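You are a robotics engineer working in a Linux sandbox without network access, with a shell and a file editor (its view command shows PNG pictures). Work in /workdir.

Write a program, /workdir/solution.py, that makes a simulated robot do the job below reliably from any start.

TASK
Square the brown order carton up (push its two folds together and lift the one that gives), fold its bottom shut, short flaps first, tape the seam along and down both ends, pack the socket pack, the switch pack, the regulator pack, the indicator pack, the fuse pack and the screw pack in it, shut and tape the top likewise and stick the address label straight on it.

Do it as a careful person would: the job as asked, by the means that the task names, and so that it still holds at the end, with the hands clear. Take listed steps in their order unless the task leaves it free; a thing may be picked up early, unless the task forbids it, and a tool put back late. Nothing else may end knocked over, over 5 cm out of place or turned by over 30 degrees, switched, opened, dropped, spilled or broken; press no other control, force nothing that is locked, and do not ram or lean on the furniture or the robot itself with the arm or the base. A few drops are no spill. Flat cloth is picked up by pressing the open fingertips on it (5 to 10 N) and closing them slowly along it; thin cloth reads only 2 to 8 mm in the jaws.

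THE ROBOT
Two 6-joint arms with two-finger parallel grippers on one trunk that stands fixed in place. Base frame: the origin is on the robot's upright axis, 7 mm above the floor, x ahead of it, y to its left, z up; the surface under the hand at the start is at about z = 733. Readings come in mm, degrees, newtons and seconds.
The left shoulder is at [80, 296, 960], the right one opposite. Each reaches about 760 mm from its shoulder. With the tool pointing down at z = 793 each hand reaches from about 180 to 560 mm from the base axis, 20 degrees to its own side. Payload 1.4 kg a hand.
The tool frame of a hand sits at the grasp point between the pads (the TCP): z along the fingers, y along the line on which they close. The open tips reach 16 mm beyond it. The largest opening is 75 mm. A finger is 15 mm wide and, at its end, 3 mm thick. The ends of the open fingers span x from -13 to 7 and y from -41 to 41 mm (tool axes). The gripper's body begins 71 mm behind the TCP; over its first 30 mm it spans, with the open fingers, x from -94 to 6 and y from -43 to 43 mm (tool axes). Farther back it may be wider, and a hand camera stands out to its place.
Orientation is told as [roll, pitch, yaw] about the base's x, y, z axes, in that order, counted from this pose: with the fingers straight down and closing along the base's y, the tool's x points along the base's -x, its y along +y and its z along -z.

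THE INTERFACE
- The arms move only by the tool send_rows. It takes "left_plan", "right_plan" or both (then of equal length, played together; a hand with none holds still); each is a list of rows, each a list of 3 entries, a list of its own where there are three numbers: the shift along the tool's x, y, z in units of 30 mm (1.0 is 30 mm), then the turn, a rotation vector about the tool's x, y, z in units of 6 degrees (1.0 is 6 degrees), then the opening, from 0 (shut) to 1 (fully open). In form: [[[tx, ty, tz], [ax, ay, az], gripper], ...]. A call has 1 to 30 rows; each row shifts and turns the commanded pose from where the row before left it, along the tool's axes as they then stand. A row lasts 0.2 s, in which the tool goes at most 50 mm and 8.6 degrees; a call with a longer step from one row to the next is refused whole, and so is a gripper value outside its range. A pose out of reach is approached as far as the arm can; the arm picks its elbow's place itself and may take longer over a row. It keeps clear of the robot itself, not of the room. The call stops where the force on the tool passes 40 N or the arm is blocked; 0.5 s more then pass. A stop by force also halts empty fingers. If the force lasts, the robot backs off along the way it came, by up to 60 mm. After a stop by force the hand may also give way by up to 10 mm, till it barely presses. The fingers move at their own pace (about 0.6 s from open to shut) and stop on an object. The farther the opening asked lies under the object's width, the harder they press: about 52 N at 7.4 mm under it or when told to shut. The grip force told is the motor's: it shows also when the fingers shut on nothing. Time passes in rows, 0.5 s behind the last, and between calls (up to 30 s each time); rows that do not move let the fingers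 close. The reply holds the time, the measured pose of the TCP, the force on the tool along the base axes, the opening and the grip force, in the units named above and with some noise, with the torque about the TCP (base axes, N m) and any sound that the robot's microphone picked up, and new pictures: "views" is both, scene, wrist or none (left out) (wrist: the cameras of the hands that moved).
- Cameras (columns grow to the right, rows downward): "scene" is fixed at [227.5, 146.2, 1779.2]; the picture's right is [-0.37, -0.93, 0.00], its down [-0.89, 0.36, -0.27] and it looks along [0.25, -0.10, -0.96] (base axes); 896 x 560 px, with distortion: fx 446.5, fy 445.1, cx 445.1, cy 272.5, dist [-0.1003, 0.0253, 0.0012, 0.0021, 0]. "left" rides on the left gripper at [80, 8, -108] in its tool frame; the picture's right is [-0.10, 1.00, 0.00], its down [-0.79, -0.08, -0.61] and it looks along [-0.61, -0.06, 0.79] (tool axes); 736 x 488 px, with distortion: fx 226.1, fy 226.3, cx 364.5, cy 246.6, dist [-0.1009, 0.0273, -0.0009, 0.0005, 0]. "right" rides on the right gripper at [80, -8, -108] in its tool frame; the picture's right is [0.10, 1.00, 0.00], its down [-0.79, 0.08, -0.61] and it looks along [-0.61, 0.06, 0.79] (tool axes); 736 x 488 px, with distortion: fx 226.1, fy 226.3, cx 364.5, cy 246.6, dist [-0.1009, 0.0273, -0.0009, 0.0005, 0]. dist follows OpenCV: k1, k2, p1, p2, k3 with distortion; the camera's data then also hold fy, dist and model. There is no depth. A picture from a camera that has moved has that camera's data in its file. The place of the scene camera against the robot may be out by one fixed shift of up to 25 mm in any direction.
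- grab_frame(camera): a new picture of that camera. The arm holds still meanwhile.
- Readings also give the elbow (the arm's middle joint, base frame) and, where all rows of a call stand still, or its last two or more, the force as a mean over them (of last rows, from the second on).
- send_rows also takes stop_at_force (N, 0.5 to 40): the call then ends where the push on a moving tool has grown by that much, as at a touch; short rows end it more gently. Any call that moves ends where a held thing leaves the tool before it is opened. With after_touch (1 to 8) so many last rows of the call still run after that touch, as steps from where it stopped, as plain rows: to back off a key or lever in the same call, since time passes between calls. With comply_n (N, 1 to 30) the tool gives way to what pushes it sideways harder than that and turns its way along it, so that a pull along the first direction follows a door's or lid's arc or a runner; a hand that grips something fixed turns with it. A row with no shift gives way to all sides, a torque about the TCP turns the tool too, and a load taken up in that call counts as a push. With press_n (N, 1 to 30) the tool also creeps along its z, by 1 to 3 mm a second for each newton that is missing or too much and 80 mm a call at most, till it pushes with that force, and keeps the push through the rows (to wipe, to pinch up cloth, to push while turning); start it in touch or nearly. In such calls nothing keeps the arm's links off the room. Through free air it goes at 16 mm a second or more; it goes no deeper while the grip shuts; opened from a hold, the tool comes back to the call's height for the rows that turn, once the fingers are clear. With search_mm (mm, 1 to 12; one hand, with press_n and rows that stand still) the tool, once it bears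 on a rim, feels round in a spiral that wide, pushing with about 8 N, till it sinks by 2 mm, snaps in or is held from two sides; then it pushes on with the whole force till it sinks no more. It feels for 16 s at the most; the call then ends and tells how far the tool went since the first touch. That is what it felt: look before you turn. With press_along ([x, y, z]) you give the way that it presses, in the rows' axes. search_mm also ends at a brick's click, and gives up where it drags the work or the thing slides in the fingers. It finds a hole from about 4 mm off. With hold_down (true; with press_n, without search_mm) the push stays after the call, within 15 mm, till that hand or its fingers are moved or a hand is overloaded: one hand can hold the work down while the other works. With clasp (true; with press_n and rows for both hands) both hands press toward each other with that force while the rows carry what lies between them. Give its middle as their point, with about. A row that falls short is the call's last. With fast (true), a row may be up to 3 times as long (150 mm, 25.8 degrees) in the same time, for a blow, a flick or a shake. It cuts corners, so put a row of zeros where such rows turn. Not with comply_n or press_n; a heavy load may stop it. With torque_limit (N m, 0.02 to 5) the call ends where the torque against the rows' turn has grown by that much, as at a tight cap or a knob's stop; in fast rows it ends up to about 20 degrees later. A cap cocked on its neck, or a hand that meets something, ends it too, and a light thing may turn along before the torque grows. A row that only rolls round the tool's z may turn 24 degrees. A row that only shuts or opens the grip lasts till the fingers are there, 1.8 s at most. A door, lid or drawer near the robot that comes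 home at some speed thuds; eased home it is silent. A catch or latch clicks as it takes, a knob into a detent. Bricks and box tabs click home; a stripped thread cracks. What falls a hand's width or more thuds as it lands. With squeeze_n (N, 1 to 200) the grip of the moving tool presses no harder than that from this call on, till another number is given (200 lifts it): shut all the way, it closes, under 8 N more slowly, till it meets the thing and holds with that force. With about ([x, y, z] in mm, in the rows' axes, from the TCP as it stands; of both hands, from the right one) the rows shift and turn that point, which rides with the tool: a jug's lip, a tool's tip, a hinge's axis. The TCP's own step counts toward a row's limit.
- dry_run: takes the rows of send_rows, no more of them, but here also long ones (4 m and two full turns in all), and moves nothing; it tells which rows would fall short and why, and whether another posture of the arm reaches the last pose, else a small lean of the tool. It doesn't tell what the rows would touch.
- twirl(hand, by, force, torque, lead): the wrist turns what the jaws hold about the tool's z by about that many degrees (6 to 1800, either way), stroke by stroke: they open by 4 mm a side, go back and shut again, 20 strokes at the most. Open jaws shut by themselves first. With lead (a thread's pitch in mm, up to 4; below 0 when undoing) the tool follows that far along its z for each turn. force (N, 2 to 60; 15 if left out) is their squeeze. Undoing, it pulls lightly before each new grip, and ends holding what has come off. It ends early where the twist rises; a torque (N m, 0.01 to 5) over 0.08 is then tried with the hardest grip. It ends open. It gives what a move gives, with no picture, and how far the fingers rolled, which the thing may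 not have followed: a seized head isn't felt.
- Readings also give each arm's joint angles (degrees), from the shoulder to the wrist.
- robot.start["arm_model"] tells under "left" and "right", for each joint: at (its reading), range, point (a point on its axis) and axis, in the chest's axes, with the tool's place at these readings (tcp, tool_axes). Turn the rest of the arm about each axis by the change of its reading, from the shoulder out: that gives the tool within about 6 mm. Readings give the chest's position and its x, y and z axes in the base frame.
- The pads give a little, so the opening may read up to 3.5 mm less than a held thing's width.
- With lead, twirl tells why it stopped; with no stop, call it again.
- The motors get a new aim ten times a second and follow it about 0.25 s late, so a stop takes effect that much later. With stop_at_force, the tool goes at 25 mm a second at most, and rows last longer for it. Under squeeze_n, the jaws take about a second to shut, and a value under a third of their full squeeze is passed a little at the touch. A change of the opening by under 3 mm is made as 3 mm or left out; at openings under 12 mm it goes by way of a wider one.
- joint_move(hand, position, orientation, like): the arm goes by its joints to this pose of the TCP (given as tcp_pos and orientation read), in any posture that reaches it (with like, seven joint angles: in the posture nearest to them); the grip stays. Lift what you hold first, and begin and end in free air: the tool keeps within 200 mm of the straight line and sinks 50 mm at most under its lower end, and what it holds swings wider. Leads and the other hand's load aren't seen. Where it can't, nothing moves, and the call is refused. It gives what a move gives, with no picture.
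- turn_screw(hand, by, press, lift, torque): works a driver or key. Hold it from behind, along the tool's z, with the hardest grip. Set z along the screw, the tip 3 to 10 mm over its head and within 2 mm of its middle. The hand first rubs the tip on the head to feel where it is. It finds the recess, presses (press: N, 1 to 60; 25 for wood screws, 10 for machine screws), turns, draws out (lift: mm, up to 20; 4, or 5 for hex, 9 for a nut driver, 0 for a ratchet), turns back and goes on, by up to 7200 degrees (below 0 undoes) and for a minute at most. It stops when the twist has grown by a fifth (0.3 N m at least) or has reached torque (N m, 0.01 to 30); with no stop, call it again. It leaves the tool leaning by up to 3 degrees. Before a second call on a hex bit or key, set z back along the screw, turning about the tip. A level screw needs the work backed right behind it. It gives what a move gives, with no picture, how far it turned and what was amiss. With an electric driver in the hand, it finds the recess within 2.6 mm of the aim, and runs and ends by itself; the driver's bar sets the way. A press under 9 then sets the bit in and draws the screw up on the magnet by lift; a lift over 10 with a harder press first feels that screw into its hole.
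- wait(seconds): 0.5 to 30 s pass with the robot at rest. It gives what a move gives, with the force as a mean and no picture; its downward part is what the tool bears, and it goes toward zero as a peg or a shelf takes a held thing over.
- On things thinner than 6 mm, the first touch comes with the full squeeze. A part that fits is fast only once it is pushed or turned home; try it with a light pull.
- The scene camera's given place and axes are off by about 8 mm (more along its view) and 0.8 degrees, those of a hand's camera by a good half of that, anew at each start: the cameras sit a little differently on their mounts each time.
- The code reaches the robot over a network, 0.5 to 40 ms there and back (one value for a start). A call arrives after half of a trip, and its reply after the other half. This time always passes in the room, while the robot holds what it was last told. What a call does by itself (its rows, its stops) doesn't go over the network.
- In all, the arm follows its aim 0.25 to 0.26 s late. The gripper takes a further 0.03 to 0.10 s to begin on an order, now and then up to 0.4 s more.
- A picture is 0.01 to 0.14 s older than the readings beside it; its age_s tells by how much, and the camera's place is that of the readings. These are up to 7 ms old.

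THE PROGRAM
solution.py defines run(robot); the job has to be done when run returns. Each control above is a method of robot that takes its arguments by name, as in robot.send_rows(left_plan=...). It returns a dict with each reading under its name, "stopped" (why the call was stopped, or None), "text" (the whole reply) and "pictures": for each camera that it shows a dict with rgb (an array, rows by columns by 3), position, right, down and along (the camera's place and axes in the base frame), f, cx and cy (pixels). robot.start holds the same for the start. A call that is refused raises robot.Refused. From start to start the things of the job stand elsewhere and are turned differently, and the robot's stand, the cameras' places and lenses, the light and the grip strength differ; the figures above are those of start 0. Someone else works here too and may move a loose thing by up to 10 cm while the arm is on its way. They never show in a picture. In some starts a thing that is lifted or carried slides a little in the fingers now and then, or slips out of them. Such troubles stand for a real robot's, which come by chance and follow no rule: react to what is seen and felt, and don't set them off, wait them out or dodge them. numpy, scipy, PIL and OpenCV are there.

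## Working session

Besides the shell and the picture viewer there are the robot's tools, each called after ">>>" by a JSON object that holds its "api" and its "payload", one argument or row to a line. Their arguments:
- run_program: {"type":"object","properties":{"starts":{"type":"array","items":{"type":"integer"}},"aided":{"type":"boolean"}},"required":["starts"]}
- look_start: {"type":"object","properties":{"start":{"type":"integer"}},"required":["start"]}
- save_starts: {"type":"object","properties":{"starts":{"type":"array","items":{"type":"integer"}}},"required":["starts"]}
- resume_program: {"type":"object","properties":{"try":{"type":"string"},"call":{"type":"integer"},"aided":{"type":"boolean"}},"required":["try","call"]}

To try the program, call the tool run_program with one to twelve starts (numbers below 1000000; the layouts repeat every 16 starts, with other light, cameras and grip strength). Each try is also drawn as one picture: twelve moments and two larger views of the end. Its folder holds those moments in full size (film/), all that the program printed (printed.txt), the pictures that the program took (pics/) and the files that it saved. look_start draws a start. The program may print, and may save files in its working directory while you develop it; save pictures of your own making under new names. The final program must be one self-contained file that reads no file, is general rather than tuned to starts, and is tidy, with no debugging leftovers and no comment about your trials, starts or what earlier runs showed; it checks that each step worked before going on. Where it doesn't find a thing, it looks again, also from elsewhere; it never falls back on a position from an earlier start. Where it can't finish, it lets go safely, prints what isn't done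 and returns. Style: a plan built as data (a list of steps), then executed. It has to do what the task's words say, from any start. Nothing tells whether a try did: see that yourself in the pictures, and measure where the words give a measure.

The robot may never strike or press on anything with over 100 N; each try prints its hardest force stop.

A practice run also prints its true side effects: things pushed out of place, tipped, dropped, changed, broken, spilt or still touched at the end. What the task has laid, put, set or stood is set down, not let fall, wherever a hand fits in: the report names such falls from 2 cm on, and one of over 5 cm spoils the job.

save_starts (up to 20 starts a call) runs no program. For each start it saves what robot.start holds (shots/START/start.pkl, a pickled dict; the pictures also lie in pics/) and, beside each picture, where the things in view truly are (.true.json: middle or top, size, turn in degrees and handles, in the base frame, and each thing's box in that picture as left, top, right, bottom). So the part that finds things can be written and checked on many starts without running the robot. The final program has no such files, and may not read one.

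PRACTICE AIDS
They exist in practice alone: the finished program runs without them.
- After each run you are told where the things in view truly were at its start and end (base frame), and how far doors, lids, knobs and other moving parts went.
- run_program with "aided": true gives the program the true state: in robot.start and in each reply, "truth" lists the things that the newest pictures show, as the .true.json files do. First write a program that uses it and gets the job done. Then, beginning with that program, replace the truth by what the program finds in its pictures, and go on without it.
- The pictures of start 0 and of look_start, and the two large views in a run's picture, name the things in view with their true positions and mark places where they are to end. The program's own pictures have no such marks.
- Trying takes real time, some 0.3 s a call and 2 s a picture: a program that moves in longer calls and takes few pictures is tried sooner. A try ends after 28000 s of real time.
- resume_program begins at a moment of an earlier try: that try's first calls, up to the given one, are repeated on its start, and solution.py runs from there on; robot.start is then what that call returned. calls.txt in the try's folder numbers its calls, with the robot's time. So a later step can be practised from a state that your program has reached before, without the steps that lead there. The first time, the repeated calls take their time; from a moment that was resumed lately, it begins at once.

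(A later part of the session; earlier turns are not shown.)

```bash
cd /workdir; wc -l src/*; cat src/a_kin.py src/b_arm.py
```

```text
  196 src/a_kin.py
  249 src/b_arm.py
  303 src/c_see.py
  258 src/d_world.py
  164 src/e_job.py
  266 src/f_things.py
  335 src/g_carton.py
  132 src/h_plan.py
 1903 total
import itertools
import math
from functools import lru_cache, partial

import cv2
import numpy as np

HANDS = ("left", "right")
SIDE = {"left": 1.0, "right": -1.0}
EX, EY, EZ = np.eye(3)
NOTHING = np.zeros(3)
DOWN = np.diag([-1.0, 1.0, -1.0])


# ---------------------------------------------------------------- geometry

def vec(*values):
    return np.array(values, float)


def norm(v):
    return math.sqrt(v @ v)


def unit(v):
    return v / max(norm(v), 1e-9)


def cross(a, b):
    return vec(a[1] * b[2] - a[2] * b[1], a[2] * b[0] - a[0] * b[2], a[0] * b[1] - a[1] * b[0])


def cs(degrees):
    return math.cos(math.radians(degrees)), math.sin(math.radians(degrees))


def heading(degrees):
    return vec(*cs(degrees), 0)


def bearing(v):
    return math.degrees(math.atan2(v[1], v[0]))


def wrap(degrees, period=360):
    return (degrees + period / 2) % period - period / 2


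def from_rotvec(v):
    return cv2.Rodrigues(np.radians(v))[0]


def rotvec(R):
    return np.degrees(cv2.Rodrigues(R)[0].ravel())


def rot(axis, degrees):
    return from_rotvec(unit(axis) * degrees)


def angle(R, S):
    return norm(rotvec(R @ S.T))


def from_rpy(rpy):
    return rot(EZ, rpy[2]) @ rot(EY, rpy[1]) @ rot(EX, rpy[0]) @ DOWN


def tool(z, x):
    """Tool axes with the fingers along z and the camera on the side of x."""
    z = unit(z)
    y = unit(cross(z, x))
    return np.array([cross(y, z), y, z]).T


def aim(azimuth, pitch, roll=0):
    """Tool axes with the fingers pitched below a compass direction, camera underneath."""
    e, (c, s) = heading(azimuth), cs(pitch)
    return tool(e * c - EZ * s, -e * s - EZ * c) @ rot(EZ, roll)


def rectangle(x0, x1, y0, y1):
    return np.array([(x0, y0), (x1, y0), (x1, y1), (x0, y1)], float)


def disc(x, y, radius, sides=20):
    return np.array([vec(x, y) + radius * vec(*cs(360 * i / sides)) for i in range(sides)])


def prism(outline, low, high):
    """Corners of a convex prism: the lower ring, then the upper."""
    return np.array([[(*corner, z) for corner in outline] for z in (low, high)], float)


def block(x0, x1, y0, y1, z0=0, z1=1):
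    return prism(rectangle(x0, x1, y0, y1), z0, z1)


def faces(solid):
    """Outward normals and offsets of a prism's sides, bottom and top."""
    low, high = solid
    sides = np.cross(np.roll(low, -1, 0) - low, high - low)
    end = cross(low[1] - low[0], low[2] - low[1])
    normals, points = np.vstack([sides, end, end]), np.vstack([low, low[0], high[0]])
    outward = np.sign(((points - solid.mean((0, 1))) * normals).sum(1))
    normals = normals * (outward / np.linalg.norm(normals, axis=1))[:, None]
    return normals, (normals * points).sum(1)


def pierced(planes, origin, rays):
    """Which rays from the origin meet a convex solid."""
    normals, offsets = planes
    rate = rays @ normals.T
    reach = (offsets - normals @ origin) / np.where(abs(rate) < 1e-9, 1e-9, rate)
    return np.where(rate < -1e-9, reach, 0).max(-1) < np.where(rate > -1e-9, reach, np.inf).min(-1)


def solve(residuals, x, spread, noise, rounds=3, centre=None):
    """Robust Gauss-Newton fit, each parameter tied to its centre with the given spread."""
    x = np.array(x, float)
    centre = x.copy() if centre is None else centre
    for _ in range(rounds):
        r = residuals(x) / noise
        J = np.array([residuals(x + step) / noise - r for step in np.diag(spread) * 1e-3]) * 1e3
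        weighted = J / (1 + r * r)
        x -= spread * np.linalg.solve(weighted @ J.T + np.eye(len(x)), weighted @ r + (x - centre) / spread)
    return x, residuals(x)


# ---------------------------------------------------------------- the arm's build

Q_LOW = vec(-148, -88, 22, -88, 4, -118)
Q_MAX = vec(173, 118, 175, 88, 178, 118)
UPPER, FORE, FORE_BEND, WRIST, HAND, CRANK = 264.0, 252.24, 13.76, 74.0, 166.3, 44.0
TIP = vec(0, 0, 15)
PAD = vec(5, 0, 15)
CAMERA = vec(80, 0, -108)


def shoulder(hand):
    return vec(60, 300 * SIDE[hand], 960)


def chain(hand, q):
    """The tool's place and axes, and a point on each joint's axis with that axis."""
    s = SIDE[hand]
    out, across = heading(-s * q[0]), heading(90 - s * q[0])
    upper, fore, link = (out * cs(t)[1] + EZ * cs(t)[0] for t in (q[1], q[1] + q[2] - FORE_BEND, q[1] + q[2] + q[3]))
    root = shoulder(hand) + 20 * out
    elbow = root + UPPER * upper
    cuff = elbow + FORE * fore
    wrist = cuff + WRIST * link
    z, hinge = link * cs(q[4])[1] - s * across * cs(q[4])[0], cross(across, link)
    x = hinge * cs(q[5])[0] - s * cross(z, hinge) * cs(q[5])[1]
    return (wrist + HAND * z + CRANK * x, np.array([x, cross(z, x), z]).T,
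            np.array([shoulder(hand), root, elbow, cuff, wrist, wrist]),
            np.array([-s * EZ, across, across, across, -s * hinge, -s * z]))


def fk(hand, q):
    return chain(hand, q)[:2]


def ik(hand, p, R):
    """Joint angles for a tool pose; beyond reach the elbow angle goes on falling."""
    s, x, z = SIDE[hand], R[:, 0], R[:, 2]
    wrist = p - HAND * z - CRANK * x - shoulder(hand)
    azimuth = bearing(wrist)
    out, across = heading(azimuth), heading(azimuth + 90)
    tilt = bearing((z[2], z @ out))
    c, n = cs(tilt)
    hinge = out * c - EZ * n
    u, v = wrist @ out - 20 - WRIST * n, wrist[2] - WRIST * c
    length = math.hypot(u, v)
    bend = math.degrees(math.acos(max(-1, min(1, (length ** 2 - UPPER ** 2 - FORE ** 2) / (2 * UPPER * FORE)))))
    lift = bearing((v, u)) - bearing((UPPER + FORE * cs(bend)[0], FORE * cs(bend)[1]))
    return vec(-s * azimuth, lift, bend + FORE_BEND - max(0, length - UPPER - FORE),
               wrap(tilt - lift - bend - FORE_BEND),
               90 + s * math.degrees(math.asin(max(-1, min(1, z @ across)))),
               -s * bearing((x @ hinge, x @ cross(z, hinge))))


def gravity(hand, q):
    """The torque (N m) that the arm's own weight puts on each joint."""
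    _, R, (_, root, elbow, cuff, wrist, _), axes = chain(hand, q)
    weight, moment, torque = 1.1, 62.5 * R[:, 2], np.zeros(6)
    for joint, mass, span in ((4, 0, NOTHING), (3, .47, wrist - cuff), (2, .98, cuff - elbow), (1, 1.47, elbow - root)):
        moment = moment + (weight + mass / 2) * span
        weight += mass
        torque[joint] = 9.81e-3 * cross(EZ, moment) @ axes[joint]
    return torque


def joint_torques(hand, q, force, at):
    p, R, points, axes = chain(hand, q)
    return (np.cross(p + R @ at - points, force) * axes).sum(1) / 1000


# ---------------------------------------------------------------- soft-arm control

STIFFNESS = np.radians([80, 80, 80, 10, 10, 10])    # N m a degree
FRICTION = vec(.28, .62, .56, .5, .45, .4)          # degrees of lag that move a joint
FLEX = vec(.04, .04, .04, .1, .1, .1)               # share of the lag that no encoder sees
# Joint offsets, sag of joints 2 to 5, shift and tilt of the arm's foot, shift and turn of its camera.
TRIM = np.concatenate([np.zeros(6), (.04, .05, .6, .9), np.zeros(11)])
TRIM_SPREAD = vec(1, 1, 1, 5, 2, 4, .1, .1, .3, .3, 4, 4, 4, 1, 1, 5, 5, 5, .4, .4, .4)
# Balls (x, y, z, radius in the tool's axes) that fill a finger, and the gripper's body with its camera.
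FINGER = np.array([(0, 1, 11, 4), (-8, 4, -10, 9), (-8, 14, -50, 14), (-42, 14, -45, 14), (-78, 14, -62, 14)])
PALM = np.array([(x, y, -84, 19) for x in (-12, -44, -76) for y in (-25, 25)]
                + [(-44, 0, -125, 30), (82, 0, -112, 16), (40, 0, -108, 8)])
TIP_BALLS, WRIST_BALL = 4, 2 * len(FINGER) + len(PALM)
ARM_BALLS = WRIST_BALL + 11


class Trouble(Exception):
    """A step did not do what it was meant to."""


class Stopped(Trouble):
    """The robot ended a move by itself."""


def balls(hand, q, width=0):
    """Balls that fill the fingers, the gripper's body, the wrist, the forearm and the upper arm."""
    p, R, (_, root, elbow, cuff, wrist, _), axes = chain(hand, q)
    finger = FINGER + (0, width / 2, 0, 0)
    local = np.vstack([np.hstack([finger, finger * (1, -1, 1, 1)]).reshape(-1, 4), PALM])
    arm = [(*wrist, 31), (*(wrist + 62 * SIDE[hand] * axes[4]), 34), (*cuff, 42)]
    arm += [(*(cuff + (elbow - cuff) * t), 38) for t in (.25, .5, .75)]
    arm += [(*(elbow + (root - elbow) * t), 55) for t in (0, .2, .4, .6, .8)]
    return np.vstack([np.column_stack([p + local[:, :3] @ R.T, local[:, 3]]), arm])


def apart(a, b):
    """The least gap between two sets of balls."""
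    return (np.linalg.norm(a[:, None, :3] - b[:, :3], axis=-1) - a[:, 3:] - b[:, 3]).min()


class Scene:
    """Convex solids that the arms have to keep clear of."""

    def __init__(self, solids):
        normals, offsets = zip(*map(faces, solids))
        self.normals, self.offsets = np.vstack(normals), np.concatenate(offsets)
        self.firsts = np.cumsum([0, *map(len, offsets)])[:-1]

    def room(self, spheres):
        beyond = np.maximum.reduceat(spheres[:, :3] @ self.normals.T - self.offsets, self.firsts, 1)
        return (beyond - spheres[:, 3:]).min()


class Way:
    """A goal for a hand: its point `at` lies on `point` and pushes there with `force`."""

    def __init__(self, point, R, at=NOTHING, grip=None, force=NOTHING):
        self.point, self.R, self.at, self.grip, self.force = point, R, at, grip, force
        self.p = point - R @ at

    def but(self, shift=NOTHING, **changes):
        return Way(**{**dict(point=self.point + shift, R=self.R, at=self.at, grip=self.grip, force=self.force),
                      **changes})

    def on(self, origin, axes):
        """The same goal, taken as given in a thing's own axes, for that thing at this pose."""
        return Way(origin + axes @ self.point, axes @ self.R, self.at, self.grip, axes @ self.force)

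    def toward(self, other, t):
        start = self.p + self.R @ other.at
        return Way(start + (other.point - start) * t, from_rotvec(rotvec(other.R @ self.R.T) * t) @ self.R,
                   other.at, other.grip, self.force + (other.force - self.force) * t)


def listed(route):
    return route if isinstance(route, list) else [route]


class Arm:
    """Turns readings into true places, and true goals and pushes into commands."""

    def __init__(self, hand, reply):
        self.hand, self.trim, self.lead = hand, TRIM.copy(), np.zeros(6)
        self.load, self.cargo = (0, NOTHING), np.zeros((0, 4))
        self.read(reply, True)
        self.grip = min(75, self.width)

    def read(self, reply, halted=False):
        self.reading = reply[self.hand + "_tcp_pos"], reply[self.hand + "_orientation"]
        self.told = vec(*self.reading[0]), from_rpy(self.reading[1])
        self.width = reply[self.hand + "_grip_width"]
        if halted:
            self.sent = self.told
        q = ik(self.hand, *self.told)
        self.lag = ik(self.hand, *self.sent) - q
        self.q = q - FLEX * self.lag
        if halted:
            self.rest()

    def rest(self):
        self.goal, self.q_goal = self.posture(self.q), self.q

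    def made_up(self, q, p, R, sense):
        """The robot makes up for a wrist offset by a shift of the tool, as far as a small change of the joints can."""
        change = ik(self.hand, p + sense * 3.6 * self.trim[3] * EX, R) - q
        return q + change / max(1, abs(change).max() / 7.8)

    def place(self, q):
        trim, foot = self.trim, shoulder(self.hand)
        q = q + trim[:6] + vec(0, *trim[6:10], 0) * gravity(self.hand, q)
        p, R = fk(self.hand, self.made_up(q, *fk(self.hand, q), 1))
        lean = from_rotvec(vec(*trim[13:15], 0))
        return foot + trim[10:13] + lean @ (p - foot), lean @ R

    def joints(self, way):
        trim, foot = self.trim, shoulder(self.hand)
        lean = from_rotvec(vec(*trim[13:15], 0))
        pose = foot + lean.T @ (way.p - foot - trim[10:13]), lean.T @ way.R
        q = self.made_up(ik(self.hand, *pose), *pose, -1) - trim[:6]
        return q - vec(0, *trim[6:10], 0) * gravity(self.hand, q)

    def posture(self, q, grip=None):
        return Way(*self.place(np.array(q, float)), grip=grip)

    def point(self, at=None):
        p, R = self.place(self.q)
        return p + R @ (self.goal.at if at is None else at)

    def balls(self, way):
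        own = balls(self.hand, ik(self.hand, way.p, way.R), self.width if way.grip is None else way.grip)
        return np.vstack([own, np.column_stack([way.p + self.cargo[:, :3] @ way.R.T, self.cargo[:, 3]])])

    def slack(self, way):
        """How far the joints stay from their limits."""
        q = self.joints(way)
        q = np.array([q, q + self.strain(q, way), q + self.trim[:6]])
        return min(((q - Q_LOW) * (1, 1, .5, 1, 1, 1)).min(), (Q_MAX - q).min())

    def strain(self, q, way):
        """How far the command has to lie beyond the goal to give its push and carry the load."""
        weight, middle = self.load
        torque = joint_torques(self.hand, q, way.force, way.at) + joint_torques(self.hand, q, EZ * weight, middle)
        return torque / STIFFNESS * (1 + FLEX)

    def aims(self, ways):
        aims = [ik(self.hand, *self.sent)]
        worst = (0,)  #DEV
        for way in ways:
            q = self.joints(way)
            self.lead = np.clip(self.lead + 3 * (q - self.q_goal), -FRICTION, FRICTION)
            self.q_goal, self.goal = q, way
            wanted = q + self.strain(q, way) + self.lead
            aims.append(np.clip(wanted, Q_LOW, Q_MAX))
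            worst = max(worst, (abs(aims[-1] - wanted).max(), tuple(wanted.round()), tuple(way.point.round())))  #DEV
        if worst[0] > .5: print('  !limit', self.hand, *map(np.array, worst[1:]))  #DEV
        return aims

    def stride(self, qa, qb):
        """The length of a step, as a share of the longest row."""
        (p, R), (r, S) = fk(self.hand, qa), fk(self.hand, qb)
        return max(norm(p - r) / 46, angle(R, S) / 8)

    def row(self, q, grip):
        (p0, R0), (p, R) = self.sent, fk(self.hand, q)
        self.sent = p, R
        self.grip = self.grip if grip is None else grip
        return [(R0.T @ (p - p0) / 30).tolist(), (rotvec(R0.T @ R) / 6).tolist(), float(np.clip(self.grip / 75, 0, 1))]

    def steps(self, a, b, speed, turn):
        strain = self.strain(self.joints(b), b) - self.strain(self.joints(a), a)
        far = max(norm(b.p - a.p), norm(b.point - a.p - a.R @ b.at))
        pushing = abs(strain / vec(1, 1, 1, 3, 3, 3)).max()
        return max(1, math.ceil(max(far / speed, angle(a.R, b.R) / turn) + pushing))

    def swing(self, route, speed, turn):
        path = []
        for a, b in zip([self.goal] + route, route):
            qa, qb = self.joints(a), self.joints(b)
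            ways = [self.posture(q) for q in np.linspace(qa, qb, 13)]
            pace = max(max(norm(u.p - v.p) / speed, angle(u.R, v.R) / turn) for u, v in zip(ways, ways[1:]))
            path += [self.posture(q, b.grip) for q in np.linspace(qa, qb, math.ceil(12 * pace) + 1)[1:-1]] + [b]
        return [way.but(grip=None) if i < 2 and (way.grip or 0) > self.grip else way
                for i, way in enumerate(path[:-1])] + path[-1:]


class Rig:
    """Both arms together. Speeds are in millimetres and degrees a row."""

    def __init__(self, robot):
        self.robot, self.heard = robot, ""
        self.arm = {hand: Arm(hand, robot.start) for hand in HANDS}
        self.left, self.right = self.arm.values()

    def play(self, paths, **options):
        count = max(map(len, paths.values()))
        paths = {hand: (path + path[-1:] * count)[:count] for hand, path in paths.items()}
        aims = {hand: self.arm[hand].aims(path) for hand, path in paths.items()}
        beats = []
        for i in range(count):
            stride = max(self.arm[hand].stride(q[i], q[i + 1]) for hand, q in aims.items())
            parts = 1 if stride < 1 else math.ceil(1.3 * stride)
            beats += [(i, (k + 1) / parts) for k in range(parts)]
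        for first in range(0, len(beats), 30):
            reply = self.robot.send_rows(**options, **{
                hand + "_plan": [self.arm[hand].row(q[i] + (q[i + 1] - q[i]) * t, paths[hand][i].grip)
                                 for i, t in beats[first:first + 30]] for hand, q in aims.items()})
            self.take(reply)
        return reply

    def take(self, reply):
        self.heard += reply["text"]
        stopped = reply["stopped"] or ("out of reach" in reply["text"] and "a pose was out of reach")
        for arm in self.arm.values():
            arm.read(reply, bool(stopped))
        if stopped:
            raise Stopped(stopped)

    def move(self, speed=30, turn=6, **routes):
        """Straight legs through each hand's ways; the hands keep in step."""
        routes = {hand: [self.arm[hand].goal] + listed(route) for hand, route in routes.items()}
        paths = {hand: [] for hand in routes}
        for i in range(1, max(map(len, routes.values()))):
            legs = {hand: (route + route[-1:] * i)[i - 1:i + 1] for hand, route in routes.items()}
            count = max(self.arm[hand].steps(a, b, speed, turn) for hand, (a, b) in legs.items())
            for hand, (a, b) in legs.items():
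                paths[hand] += [a.toward(b, (k + 1) / count) for k in range(count)]
        self.play(paths)

    def swing(self, speed=38, turn=6.8, **routes):
        """By the joints, for long ways through free air."""
        self.play({hand: self.arm[hand].swing(listed(route), speed, turn) for hand, route in routes.items()})

    def jaws(self, hand, grip, rows=4, **options):
        self.play({hand: [self.arm[hand].goal.but(grip=grip)] * rows}, **options)

    def pictures(self, hands):
        return self.play({hand: [self.arm[hand].goal] for hand in hands}, views="wrist")["pictures"]

    def wait(self, seconds):
        self.take(self.robot.wait(seconds=seconds))

    def anchor(self, hand):
        """Rows are steps from the last command; this makes that command known again."""
        arm = self.arm[hand]
        reply = self.robot.joint_move(hand=hand, position=arm.reading[0], orientation=arm.reading[1])
        arm.sent = arm.told
        self.take(reply)
```

```bash
cd /workdir; cat src/g_carton.py src/h_plan.py
```

```text
# ---------------------------------------------------------------- squaring the carton up

FLAT_MIDDLE = vec(0, -75, 0)


def is_flat(world):
    return world.stance == LYING and world.carton.x[3] < 25


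def flat_path(job):
    """The places through which the flat carton slides to where it is squared up, clear of the board."""
    world = job.world
    origin, axes = world.carton.pose()
    start, end = origin + axes @ FLAT_MIDDLE, job.station + 70 * EY + FLAT_MIDDLE
    foot, facing = world.board.pose()
    path = []
    for t in np.linspace(0, 1, 9):
        yaw = wrap(world.carton.x[2]) * (1 - t)
        x = vec(*(start + t * (end - start) - rot(EZ, yaw) @ FLAT_MIDDLE)[:2], yaw, 2)
        x[:2] -= facing[:2, 0] * max(0, ((world.carton.corners(x) - foot) @ facing[:, 0]).max() + 25) * (0 < t < 1)
        path.append(x)
    return path


def work_zone(job):
    """Shapes that cover all that the carton and the hands sweep over, low on the table."""
    zone = [job.station + block(*bounds) for bounds in ((-140, 140, -205, 200), (-85, 90, 0, 305), (-25, 95, -290, 350))]
    zone.append(tape_place(job) * (1, 1, 0) + prism(disc(0, 0, 150), 0, 1))
    return zone + [job.world.carton.corners(x) for x in (flat_path(job) if is_flat(job.world) else [None])]


def slide_flat(job):
    """Slides the flat carton to the station under two fingertips."""
    world, carton = job.world, job.world.carton
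    for _ in range(5):
        job.find(carton)
        path = flat_path(job)
        if norm((path[0] - path[-1])[:2]) < 15 and abs(path[0][2]) < 6:
            return
        if any(in_the_way(job, thing) for thing in (world.gun, *world.packs)):
            park_gun(job)
            gather_packs(job, True)
            continue
        path = [x for x in path if abs(x[2] - path[0][2]) < 80]
        spots = sorted((vec(0, 35, 9), vec(0, -185, 9)), key=lambda spot: -spot[1] * cs(path[len(path) // 2][2])[0])

        def stroke(hand, spot, pitch, turn):
            points = [origin + axes @ spot for origin, axes in map(world.pose, path)]
            ways = [Way(point, aim(bearing(point - shoulder(hand)) - SIDE[hand] * turn, pitch), PAD, 0,
                        1.4 * unit(point - last) - 4 * EZ) for last, point in zip(points[:1] + points, points)]
            first, last = (way.but(force=NOTHING) for way in (ways[0], ways[-1]))
            return [first.but(45 * EZ), first, *ways, last, last.but(45 * EZ)]

        strokes = {hand: job.easiest(hand, partial(stroke, hand, spot), itertools.product((62, 52, 44, 38), (15, 0)))
                   for hand, spot in zip(HANDS, spots)}
        job.travel(**{hand: ways[0] for hand, ways in strokes.items()})
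        job.move(12, **strokes)
        carton.x = path[-1]
    raise Trouble("the flat carton does not slide")


def square_up(job):
    """Pushes the two folds together, lifts the right one, and bends the creases past square."""
    carton = job.world.carton
    if is_flat(job.world):
        slide_flat(job)
    pose = carton.pose()
    back = vec(0, 13, 15)

    def left(u, z, push=0):
        return Way(vec(0, u, z), rot(EX, -36) @ tool(vec(.1, 0, -1), -EX), TIP, 0,
                   -push * EY - (z < 3) * (1 + .1 * push) * EZ).on(*pose)

    def right(u, z, push=0, against=115, lean=20, out=.1):
        return Way(vec(0, u, z), rot(EX, lean) @ tool(vec(out, 0, -1), -EX), back, 20,
                   push * unit(vec(0, against - u, 4 - z))).on(*pose)

    def span():
        return norm(job.left.point() - job.right.point())

    if is_flat(job.world):
        job.travel(left=left(127, 60), right=right(-274, 60))
        job.move(15, left=left(123, 2), right=right(-271, 7))
        job.move(5, left=left(119, 2, 5), right=right(-262, 7, 5))
        job.move(8, right=right(-250, 70, 5))
        flat = span()
        for push in range(9, 28, 3):
            job.move(5, left=left(118, 2, push), right=right(-250, 70, push))
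            print('   push', push, round(flat, 1), round(span(), 1), angles())  #DEV
            if span() < 335:
                raise Trouble("a finger slid off the carton's fold")
            if span() < flat - 5:
                break
        else:
            raise Trouble("the carton does not open")
        carton.x[3] = 25
    elif carton.x[3] < 65:
        c, s = cs(carton.x[3])
        job.travel(left=left(135, 60), right=right(-130 - 150 * c, 150 * s + 50, lean=25))
        job.move(10, left=left(121, 2), right=right(-120 - 150 * c, 150 * s + 2, lean=25))
    shift = 0
    if carton.x[3] < 65:
        for opening, shift, z in ((35, 5, 2), (55, 5, 2), (65, -5, 14), (80, -35, 14), (95, -65, 14)):
            c, s = cs(opening)
            if opening > carton.x[3]:
                job.move(8, left=left(115 + shift - (z - 2) * c / s, z, 2 / s),
                         right=right(shift - 110 - 150 * c, 150 * s + 2, 2 / s, shift + 110, 2.5 + opening / 2, .2))
        job.move(right=job.right.goal.but(force=-4 * EZ), left=job.left.goal.but(force=NOTHING))
        job.move(15, left=[left(shift + 141, 18), left(shift + 176, 94), left(shift + 256, 144)])
    else:
        c, s = cs(carton.x[3])
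        top = right(-103 - 150 * c, 150 * s + 7, lean=50, out=.2)
        job.travel(right=top.but(40 * EZ))
        job.move(10, right=[top, top.but(force=-4 * EZ)])
    for opening, push in ((105, 4), (115, 3), (125, 3), (137, 3), (125, 1.5), (110, 1), (95, 0)):
        c, s = cs(opening)
        job.move(8, right=right(shift - 110 - 150 * c, 150 * s + 6, lean=50, out=.2).but(force=-push * EZ))
        if opening > 135:
            job.wait(6)
    job.move(right=job.right.goal.but(50 * EZ))
    job.world.stand(LYING, carton.x[:3] + .7 * shift * pose[1][:, 1])
    job.find(carton)
    if abs(carton.x[3] - 90) > 12:
        raise Trouble("the carton does not stand square")


# ---------------------------------------------------------------- turning and shifting the carton

# For each stance: where the fingertips clasp an end wall, how far the carton reaches from the robot,
# and the height of the point that will be its middle after the turn.
CLASPS = {LYING: (vec(0, 0, 90), 128.5, WIDE), UPTURNED: (vec(-12, 0, 104), WIDE, 100), TIPPED: (vec(-3, 0, 90), 85, WIDE)}


def roll_over(job, stance):
    """Clasps the end walls with three fingertips and gives the carton a quarter turn away from the robot."""
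    world, carton = job.world, job.world.carton
    if world.stance > stance:
        return
    spot, far, middle = CLASPS[stance]
    start, end = carton.x[:3].copy(), job.station + (spot[2] - middle - spot[0]) * EX

    def clasp(turn, up=0, push=0, gap=0):
        (c, s), (inward, slant), way = cs(turn), cs(22 + turn / 11), rot(EY, 19 + .97 * turn) @ EX
        point = vec(spot[0], 0, spot[2] * c + (far - spot[0]) * s + up)
        hands = {"left": (tool(way * slant - inward * EY, -way), PAD, 62), "right": (aim(70, 28, turn - 45), TIP, 0)}
        return {hand: Way(point + side * (LONG + gap) * EY, *hands[hand], -side * push * EY)
                .on(*world.pose(start + (end - start) * turn / 90)) for hand, side in SIDE.items()}

    def follow(speed, *clasps):
        job.move(speed, 4, **{hand: [ways[hand] for ways in clasps] for hand in HANDS})

    job.travel(**clasp(0, gap=28))
    follow(8, clasp(0, gap=-2), clasp(0, push=7))
    print('   span', round(norm(job.left.point() - job.right.point())), angles())  #DEV
    if abs(norm(job.left.point() - job.right.point()) - 2 * LONG) > 15:
        raise Trouble("the hands missed the carton's end walls")
    follow(10, *(clasp(turn, 18, 7) for turn in range(0, 91, 15)))
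    snap(job)  #DEV
    world.stand(stance + 1, job.station)
    follow(5, clasp(90, push=7), clasp(90))
    follow(10, clasp(90, gap=20), clasp(90, 15, gap=35))
    job.find(carton)


def tape_place(job):
    return vec(job.station[0], .4 * job.station[1] - 15, 57)


def packing_place(job):
    return vec(job.station[0] - 15, 75, 0)


def place_carton(job, goal, near=12, straight=5, look=True):
    """Slides and turns the standing carton, pinched between a fingertip of each hand."""
    world, carton = job.world, job.world.carton
    for _ in range(6):
        start = carton.x[:3].copy()
        if norm((goal - start)[:2]) < near and abs(goal[2] - start[2]) < straight:
            return
        share = (30 - start[2]) / (goal[2] - start[2] + 1e-6)
        end = start + (goal - start) * (share if 0 < share < 1 and abs(start[2] - 30) > 8 < abs(goal[2] - 30) else 1)
        out, half, spot = (EY, LONG, -25 * EX) if start[2] + end[2] < 60 else (EX, WIDE, 45 * EY)

        def pinch(hand, pitch, slant):
            def way(t, off, push=0):
                origin, axes = world.pose(start + (end - start) * t)
                normal = SIDE[hand] * axes @ out
                point = origin + axes @ spot + (half + 3 + off) * normal + (rim(world) - 18) * EZ
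                turn = np.clip(wrap(bearing(point - shoulder(hand)) - bearing(-normal)), -slant, slant)
                return Way(point, aim(bearing(-normal) + turn, pitch), TIP, 0, -push * normal)

            return [way(0, 30), way(0, 0), *(way(t, 0, 4) for t in np.linspace(0, 1, 5)), way(1, 0), way(1, 30)]

        options = [(28, 25), (28, 38), (18, 25), (18, 38), (18, 48), (40, 20), (18, 56), (28, 50), (38, 38)]
        ways = {hand: job.easiest(hand, partial(pinch, hand), options, carton) for hand in HANDS}
        job.travel(**{hand: ways[hand][0] for hand in HANDS})
        job.move(8, 4, **ways)
        carton.x[:3] = end
        job.find(carton)
    raise Trouble("the carton does not go to its place")


def bring_carton(job, place):
    place_carton(job, place(job))


# ---------------------------------------------------------------- folding the flaps

def rim(world):
    return UPRIGHT_RIM if world.stance == UPRIGHT else UPTURNED_RIM


def fold_flaps(job, short):
    """Bends two facing flaps in together, each hand pushing as hard as its flap needs, and holds them
    there until the creases have set."""
    carton = job.world.carton
    first, out, half, height = (4, EY, LONG, rim(job.world)) if short else (6, EX, WIDE, rim(job.world) + BOARD)
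    last = 88 if not short else 138 if job.world.stance == UPRIGHT else 150
    origin, axes = carton.pose()

    def way(hand, fold, push=0, off=0):
        (c, s), outward = cs(fold), SIDE[hand] * out
        normal, (level, down) = outward * c + EZ * s, cs(30 + .27 * fold)
        R = (tool(.15 * EX - outward * level - EZ * down, outward) if short
             else aim({"left": -95, "right": 55}[hand] - carton.x[2], 30 + .1 * fold))
        point = outward * (half - BOARD / 2) + height * EZ + 58 * (EZ * c - outward * s) + (5 + off) * normal
        return Way(point, R, TIP, 0, -push * normal).on(origin, axes)

    def reached(hand):
        tip = (job.arm[hand].point() - origin) @ axes
        return bearing((tip[2] - height, half - BOARD / 2 - SIDE[hand] * tip @ out)) + 5

    fold, push = 10, dict.fromkeys(HANDS, 3 if short else 5)
    job.travel(**{hand: way(hand, 0, off=28) for hand in HANDS})
    job.move(10, **{hand: way(hand, 0) for hand in HANDS})
    for _ in range(30):
        job.move(6, **{hand: way(hand, fold, push[hand]) for hand in HANDS})
        lag = {hand: fold - reached(hand) for hand in HANDS}
        trace('fold', fold, *push.values(), *lag.values())  #DEV
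        push = {hand: np.clip(push[hand] + .15 * lag[hand], 0, 12) for hand in HANDS}
        if max(lag.values()) < 7:
            if fold == last:
                break
            fold = min(last, fold + 12)
    else:
        raise Trouble("a flap does not give")
    job.move(5, **{hand: way(hand, last + 2 * (not short), push[hand] if short else 12) for hand in HANDS})
    print('   held', vec(*push.values()), vec(*map(reached, HANDS)), angles())  #DEV
    job.wait(30)
    job.move(10, **{hand: [way(hand, last - 25, 1), *(way(hand, fold) for fold in range(last - 45, 35, -20)),
                           way(hand, 40, off=30)] for hand in HANDS})
    carton.x[first:first + 2] = 90 if short else 55
    job.find(carton)
    if carton.x[first:first + 2].min() < (65 if short else 35):
        raise Trouble("a flap sprang back")


# ---------------------------------------------------------------- taping

ROLLER = vec(233, -33, 30)


def tape_seam(job):
    """Holds the long flaps shut with the left hand and rolls tape up one end, along the seam and down the other."""
    world, carton, gun = job.world, job.world.carton, job.world.gun
    top = rim(world) + 2 * BOARD

    def roller(along, up, lean, push=NOTHING, across=0):
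        c, s = cs(lean)
        seat, axes = gun.seat(), np.array([(0, -s, -c), (0, -c, s), (-1, 0, 0)]).T
        return Way(vec(across, along, top + up), axes @ seat.R, (ROLLER - seat.p) @ seat.R, 0, push).on(*carton.pose())

    def roll(stops, push):
        origin, axes = carton.pose()
        across = 0
        for along, up, lean in stops:
            off = (job.right.point() - origin) @ axes - (0, along, top + up)
            across = np.clip(across - .5 * off[0], -10, 10)
            give = abs(unit(push)) * np.clip(off, -9, 9)
            job.move(5, 2, right=roller(along + give[1], up + give[2], lean, push, across))
            trace('roll', along, up, *((job.right.point() - origin) @ axes - (0, along, top + up)))  #DEV
            if abs((job.right.point() - origin) @ axes - (0, along, top + up)).max() > 25:
                raise Trouble("the roller left the seam")

    def astride(up, grip, push):
        return Way(vec(0, 20, top + 2 + up), aim(-90, 37), PAD, grip, -push * EZ).on(*carton.pose())

    def aside(along, azimuth, pitch, twist):
        way = Way(vec(60, along, top + 2), aim(azimuth - carton.x[2], pitch, twist), TIP, 0).on(*carton.pose())
        return [way.but(25 * EZ), way, way.but(force=-12 * EZ)]

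    place_carton(job, tape_place(job), 18, 6)
    park_gun(job)
    take_gun(job, TAPING[0])
    job.travel(left=job.gaze("left", carton.pose()[0] + top * EZ), right=roller(-165, 0, 8))
    views = job.views(*HANDS)
    gauge_seat(job, gun, views)
    before = carton.x.copy()
    job.find(carton, views[:1])
    if abs(carton.x - before)[:3].max() > 15:
        raise Trouble("the carton stands elsewhere now")
    carton.x = before
    job.travel(left=astride(85, 75, 0))
    job.move(8, left=[astride(35, 75, 0), astride(22, 60, 4), astride(10, 52, 8), astride(0, 49, 14)])
    print('   shut', job.left.point() - job.left.goal.point, angles())  #DEV
    if abs(job.left.point()[2] - job.left.goal.point[2]) > 10:
        raise Trouble("the long flaps do not shut")

    job.heard, wall = "", LONG + 13
    job.move(10, right=roller(-140, -45, 12))
    job.move(5, 2, right=roller(-wall, -45, 12, EY))
    roll([(-wall, up, 12) for up in (-45, -35, -25, -15, -10)], 4.5 * EY)
    job.move(5, 2, right=[roller(-wall, -10, 12), roller(-129, 8, 12), roller(-118, 19, 12), roller(-96, 18, 12),
                          roller(-96, 13, 12, -EZ)])
    roll([(along, 13, 17 + along / 20) for along in range(-96, -20, 6)], -5 * EZ)
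    job.move(10, left=[astride(0, 49, 0), astride(25, 0, 0).but(20 * carton.pose()[1][:, 1])])
    hold = job.easiest("left", aside, [(20, -80, 35, -90), (50, -90, 35, -90), (70, -95, 35, -90)])
    job.move(12, left=hold)
    roll([(along, 13, 22 + .27 * along) for along in range(-15, 100, 6)], -5 * EZ)
    job.move(5, 2, right=[roller(100, 13, 50), roller(118, 20, 53), roller(132, 8, 56), roller(132, -12, 56),
                          roller(wall, -12, 56, -EY)])
    roll([(wall, up, 56) for up in range(-12, -50, -6)], -4.5 * EY)
    job.move(5, 2, right=[roller(wall, -48, 48, -2 * EY), roller(wall + 1, -48, 40, -2 * EY), roller(wall + 5, -48, 34),
                          roller(150, -40, 40), roller(150, 45, 40)])
    rips, cut = job.heard.count("rip,") + job.heard.count("rip\n"), "snap" in job.heard
    print('   tape', rips, cut)  #DEV
    job.move(12, left=[hold[1], hold[0].but(30 * EZ)])
    carton.x[6:] = 90
    job.go_home("left")
    put(job, gun, gun.source)
    job.find(carton)
    if carton.x[6:].min() < 75 or not cut:
        raise Trouble("the tape does not hold the flaps")


# ---------------------------------------------------------------- the label

LABEL_SPOT = vec(28, 0, UPRIGHT_RIM + 2 * BOARD)


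def label_place(job):
    """The first place to the left at which the carton leaves the tape gun's own place free."""
    gun, carton = job.world.gun, job.world.carton
    gap = gaps([gun.corners(job.gun_home)])
    places = [vec(job.station[0], y, 0, *carton.x[3:]) for y in range(0, 161, 20)]
    return max(places, key=lambda x: min(45, gap(carton.corners(x)).min()))[:3]


def stick_label(job):
    world, carton, feeder = job.world, job.world.carton, job.world.feeder

    def peel(pitch, twist):
        return [Way(vec(along - 57, 0, 75.5 + up), aim(0, pitch, twist), TIP, grip).on(*feeder.pose())
                for along, up, grip in ((-45, 45, 75), (-25, 0, 10 + pitch), (17, 0, 10 + pitch), (17, 5, 0), (15, 15, 0),
                                        (10, 25, 0), (0, 35, 0), (-15, 50, 0), (-25, 70, 0), (-25, 150, 0))]

    def held(along, up, grip=0):
        return Way(LABEL_SPOT + (0, along - 38, up), aim(90, 30, twist), TIP, grip).on(*carton.pose())

    def finger(along, up, push=0):
        return Way(LABEL_SPOT + (0, along - 38, up), aim(-50, 50), PAD, 0, -push * EZ).on(*carton.pose())

    def dab(along, push):
        return [finger(along, 16), finger(along, 1), finger(along, 1, push)]

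    twist = 90
    options = [(pitch, twist) for pitch in (20, 28, 36, 44)]
    job.approach(feeder, "right", job.easiest("right", peel, options)[0])
    ways = job.easiest("right", peel, options)
    job.move(8, right=ways[:3])
    job.jaws("right", 0)
    job.move(5, right=ways[3:])
    job.travel(left=job.gaze("left", carton.pose()[0]), right=held(0, 130))
    peek(job, *HANDS)  #DEV
    job.move(8, right=held(0, 8))
    peek(job, *HANDS)  #DEV
    job.travel(left=finger(70, 40))
    job.move(6, left=dab(70, 5) + dab(70, 5)[1::-1] + dab(45, 8))
    job.jaws("right", 11)
    job.move(4, right=held(-60, 8, 11))
    job.move(right=held(-90, 50, 11))
    for last, along in zip((45, 25, 5, -10), (25, 5, -10, 88)):
        job.move(8, left=dab(last, 5)[1::-1] + dab(along, 5))
    job.move(12, left=[finger(88, 1), finger(88, 50)])
    job.find(carton)


# ---------------------------------------------------------------- the plan

def station(job):
    return job.station


def closing(end):
    return [(f"set the carton for the {end} flaps", bring_carton, station),
            (f"fold the short {end} flaps", fold_flaps, True),
            (f"turn the carton for the {end} seam", bring_carton, tape_place),
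            (f"fold the long {end} flaps", fold_flaps, False),
            (f"tape the {end} seam", tape_seam)]


def make_plan():
    return [("survey the table", survey),
            ("move the tape gun aside", park_gun),
            ("move the packs aside", gather_packs, True),
            ("slide the flat carton to the middle", slide_flat),
            ("bring the packs within reach", gather_packs, False),
            ("square the carton up", square_up),
            ("stand the carton bottom up", roll_over, LYING),
            *closing("bottom"),
            ("set the carton straight", bring_carton, station),
            ("tip the carton on its side", roll_over, UPTURNED),
            ("stand the carton on its bottom", roll_over, TIPPED),
            *((f"pack the {name}", stow, name) for name in PACKS),
            *closing("top"),
            ("set the carton for the label", bring_carton, label_place),
            ("put the tape gun back", return_gun),
            ("stick the address label on", stick_label),
            ("take the hands away", Job.go_home, *HANDS)]


def let_go(job):
    """After some trouble: eases off, backs away, sets down what is held and looks at everything anew."""
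    world = job.world
    held = {thing.holder.hand: thing for thing in world.things if thing.holder}
    for hand, thing in list(held.items()):
        if job.arm[hand].width < thing.grasp.grip - 8:
            part_with(held.pop(hand))
    for arm in job.arm.values():
        arm.rest()
    job.move(**{hand: arm.goal.but(grip=arm.width + 15 if hand not in held and arm.width > arm.grip + 5 else None)
                for hand, arm in job.arm.items()})
    backs = {hand: arm.goal.but(25 * EZ - 35 * arm.goal.R[:, 2] * (hand not in held)) for hand, arm in job.arm.items()}
    job.move(15, **{hand: backs[hand] if arm.slack(backs[hand]) > 0 else arm.goal for hand, arm in job.arm.items()})
    for thing in held.values():
        put(job, thing, thing.source)
    views = job.behold(world.carton) + job.overview()
    for thing in world.things:
        world.find(thing, views)


def carry_out(job, step):
    _, action, *arguments = step
    for _ in range(TRIES):
        try:
            action(job, *arguments)
            return True
        except Trouble as trouble:
            print(f"{step[0]}: {trouble}")
        try:
            let_go(job)
        except Trouble as trouble:
            print(f"letting go: {trouble}")
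    return False


TRIES = 4


def run(robot):
    job, plan = Job(robot), make_plan()
    for i, step in enumerate(plan):
        if not carry_out(job, step):
            print("Not done:", "; ".join(title for title, *_ in plan[i:]))
            return
```

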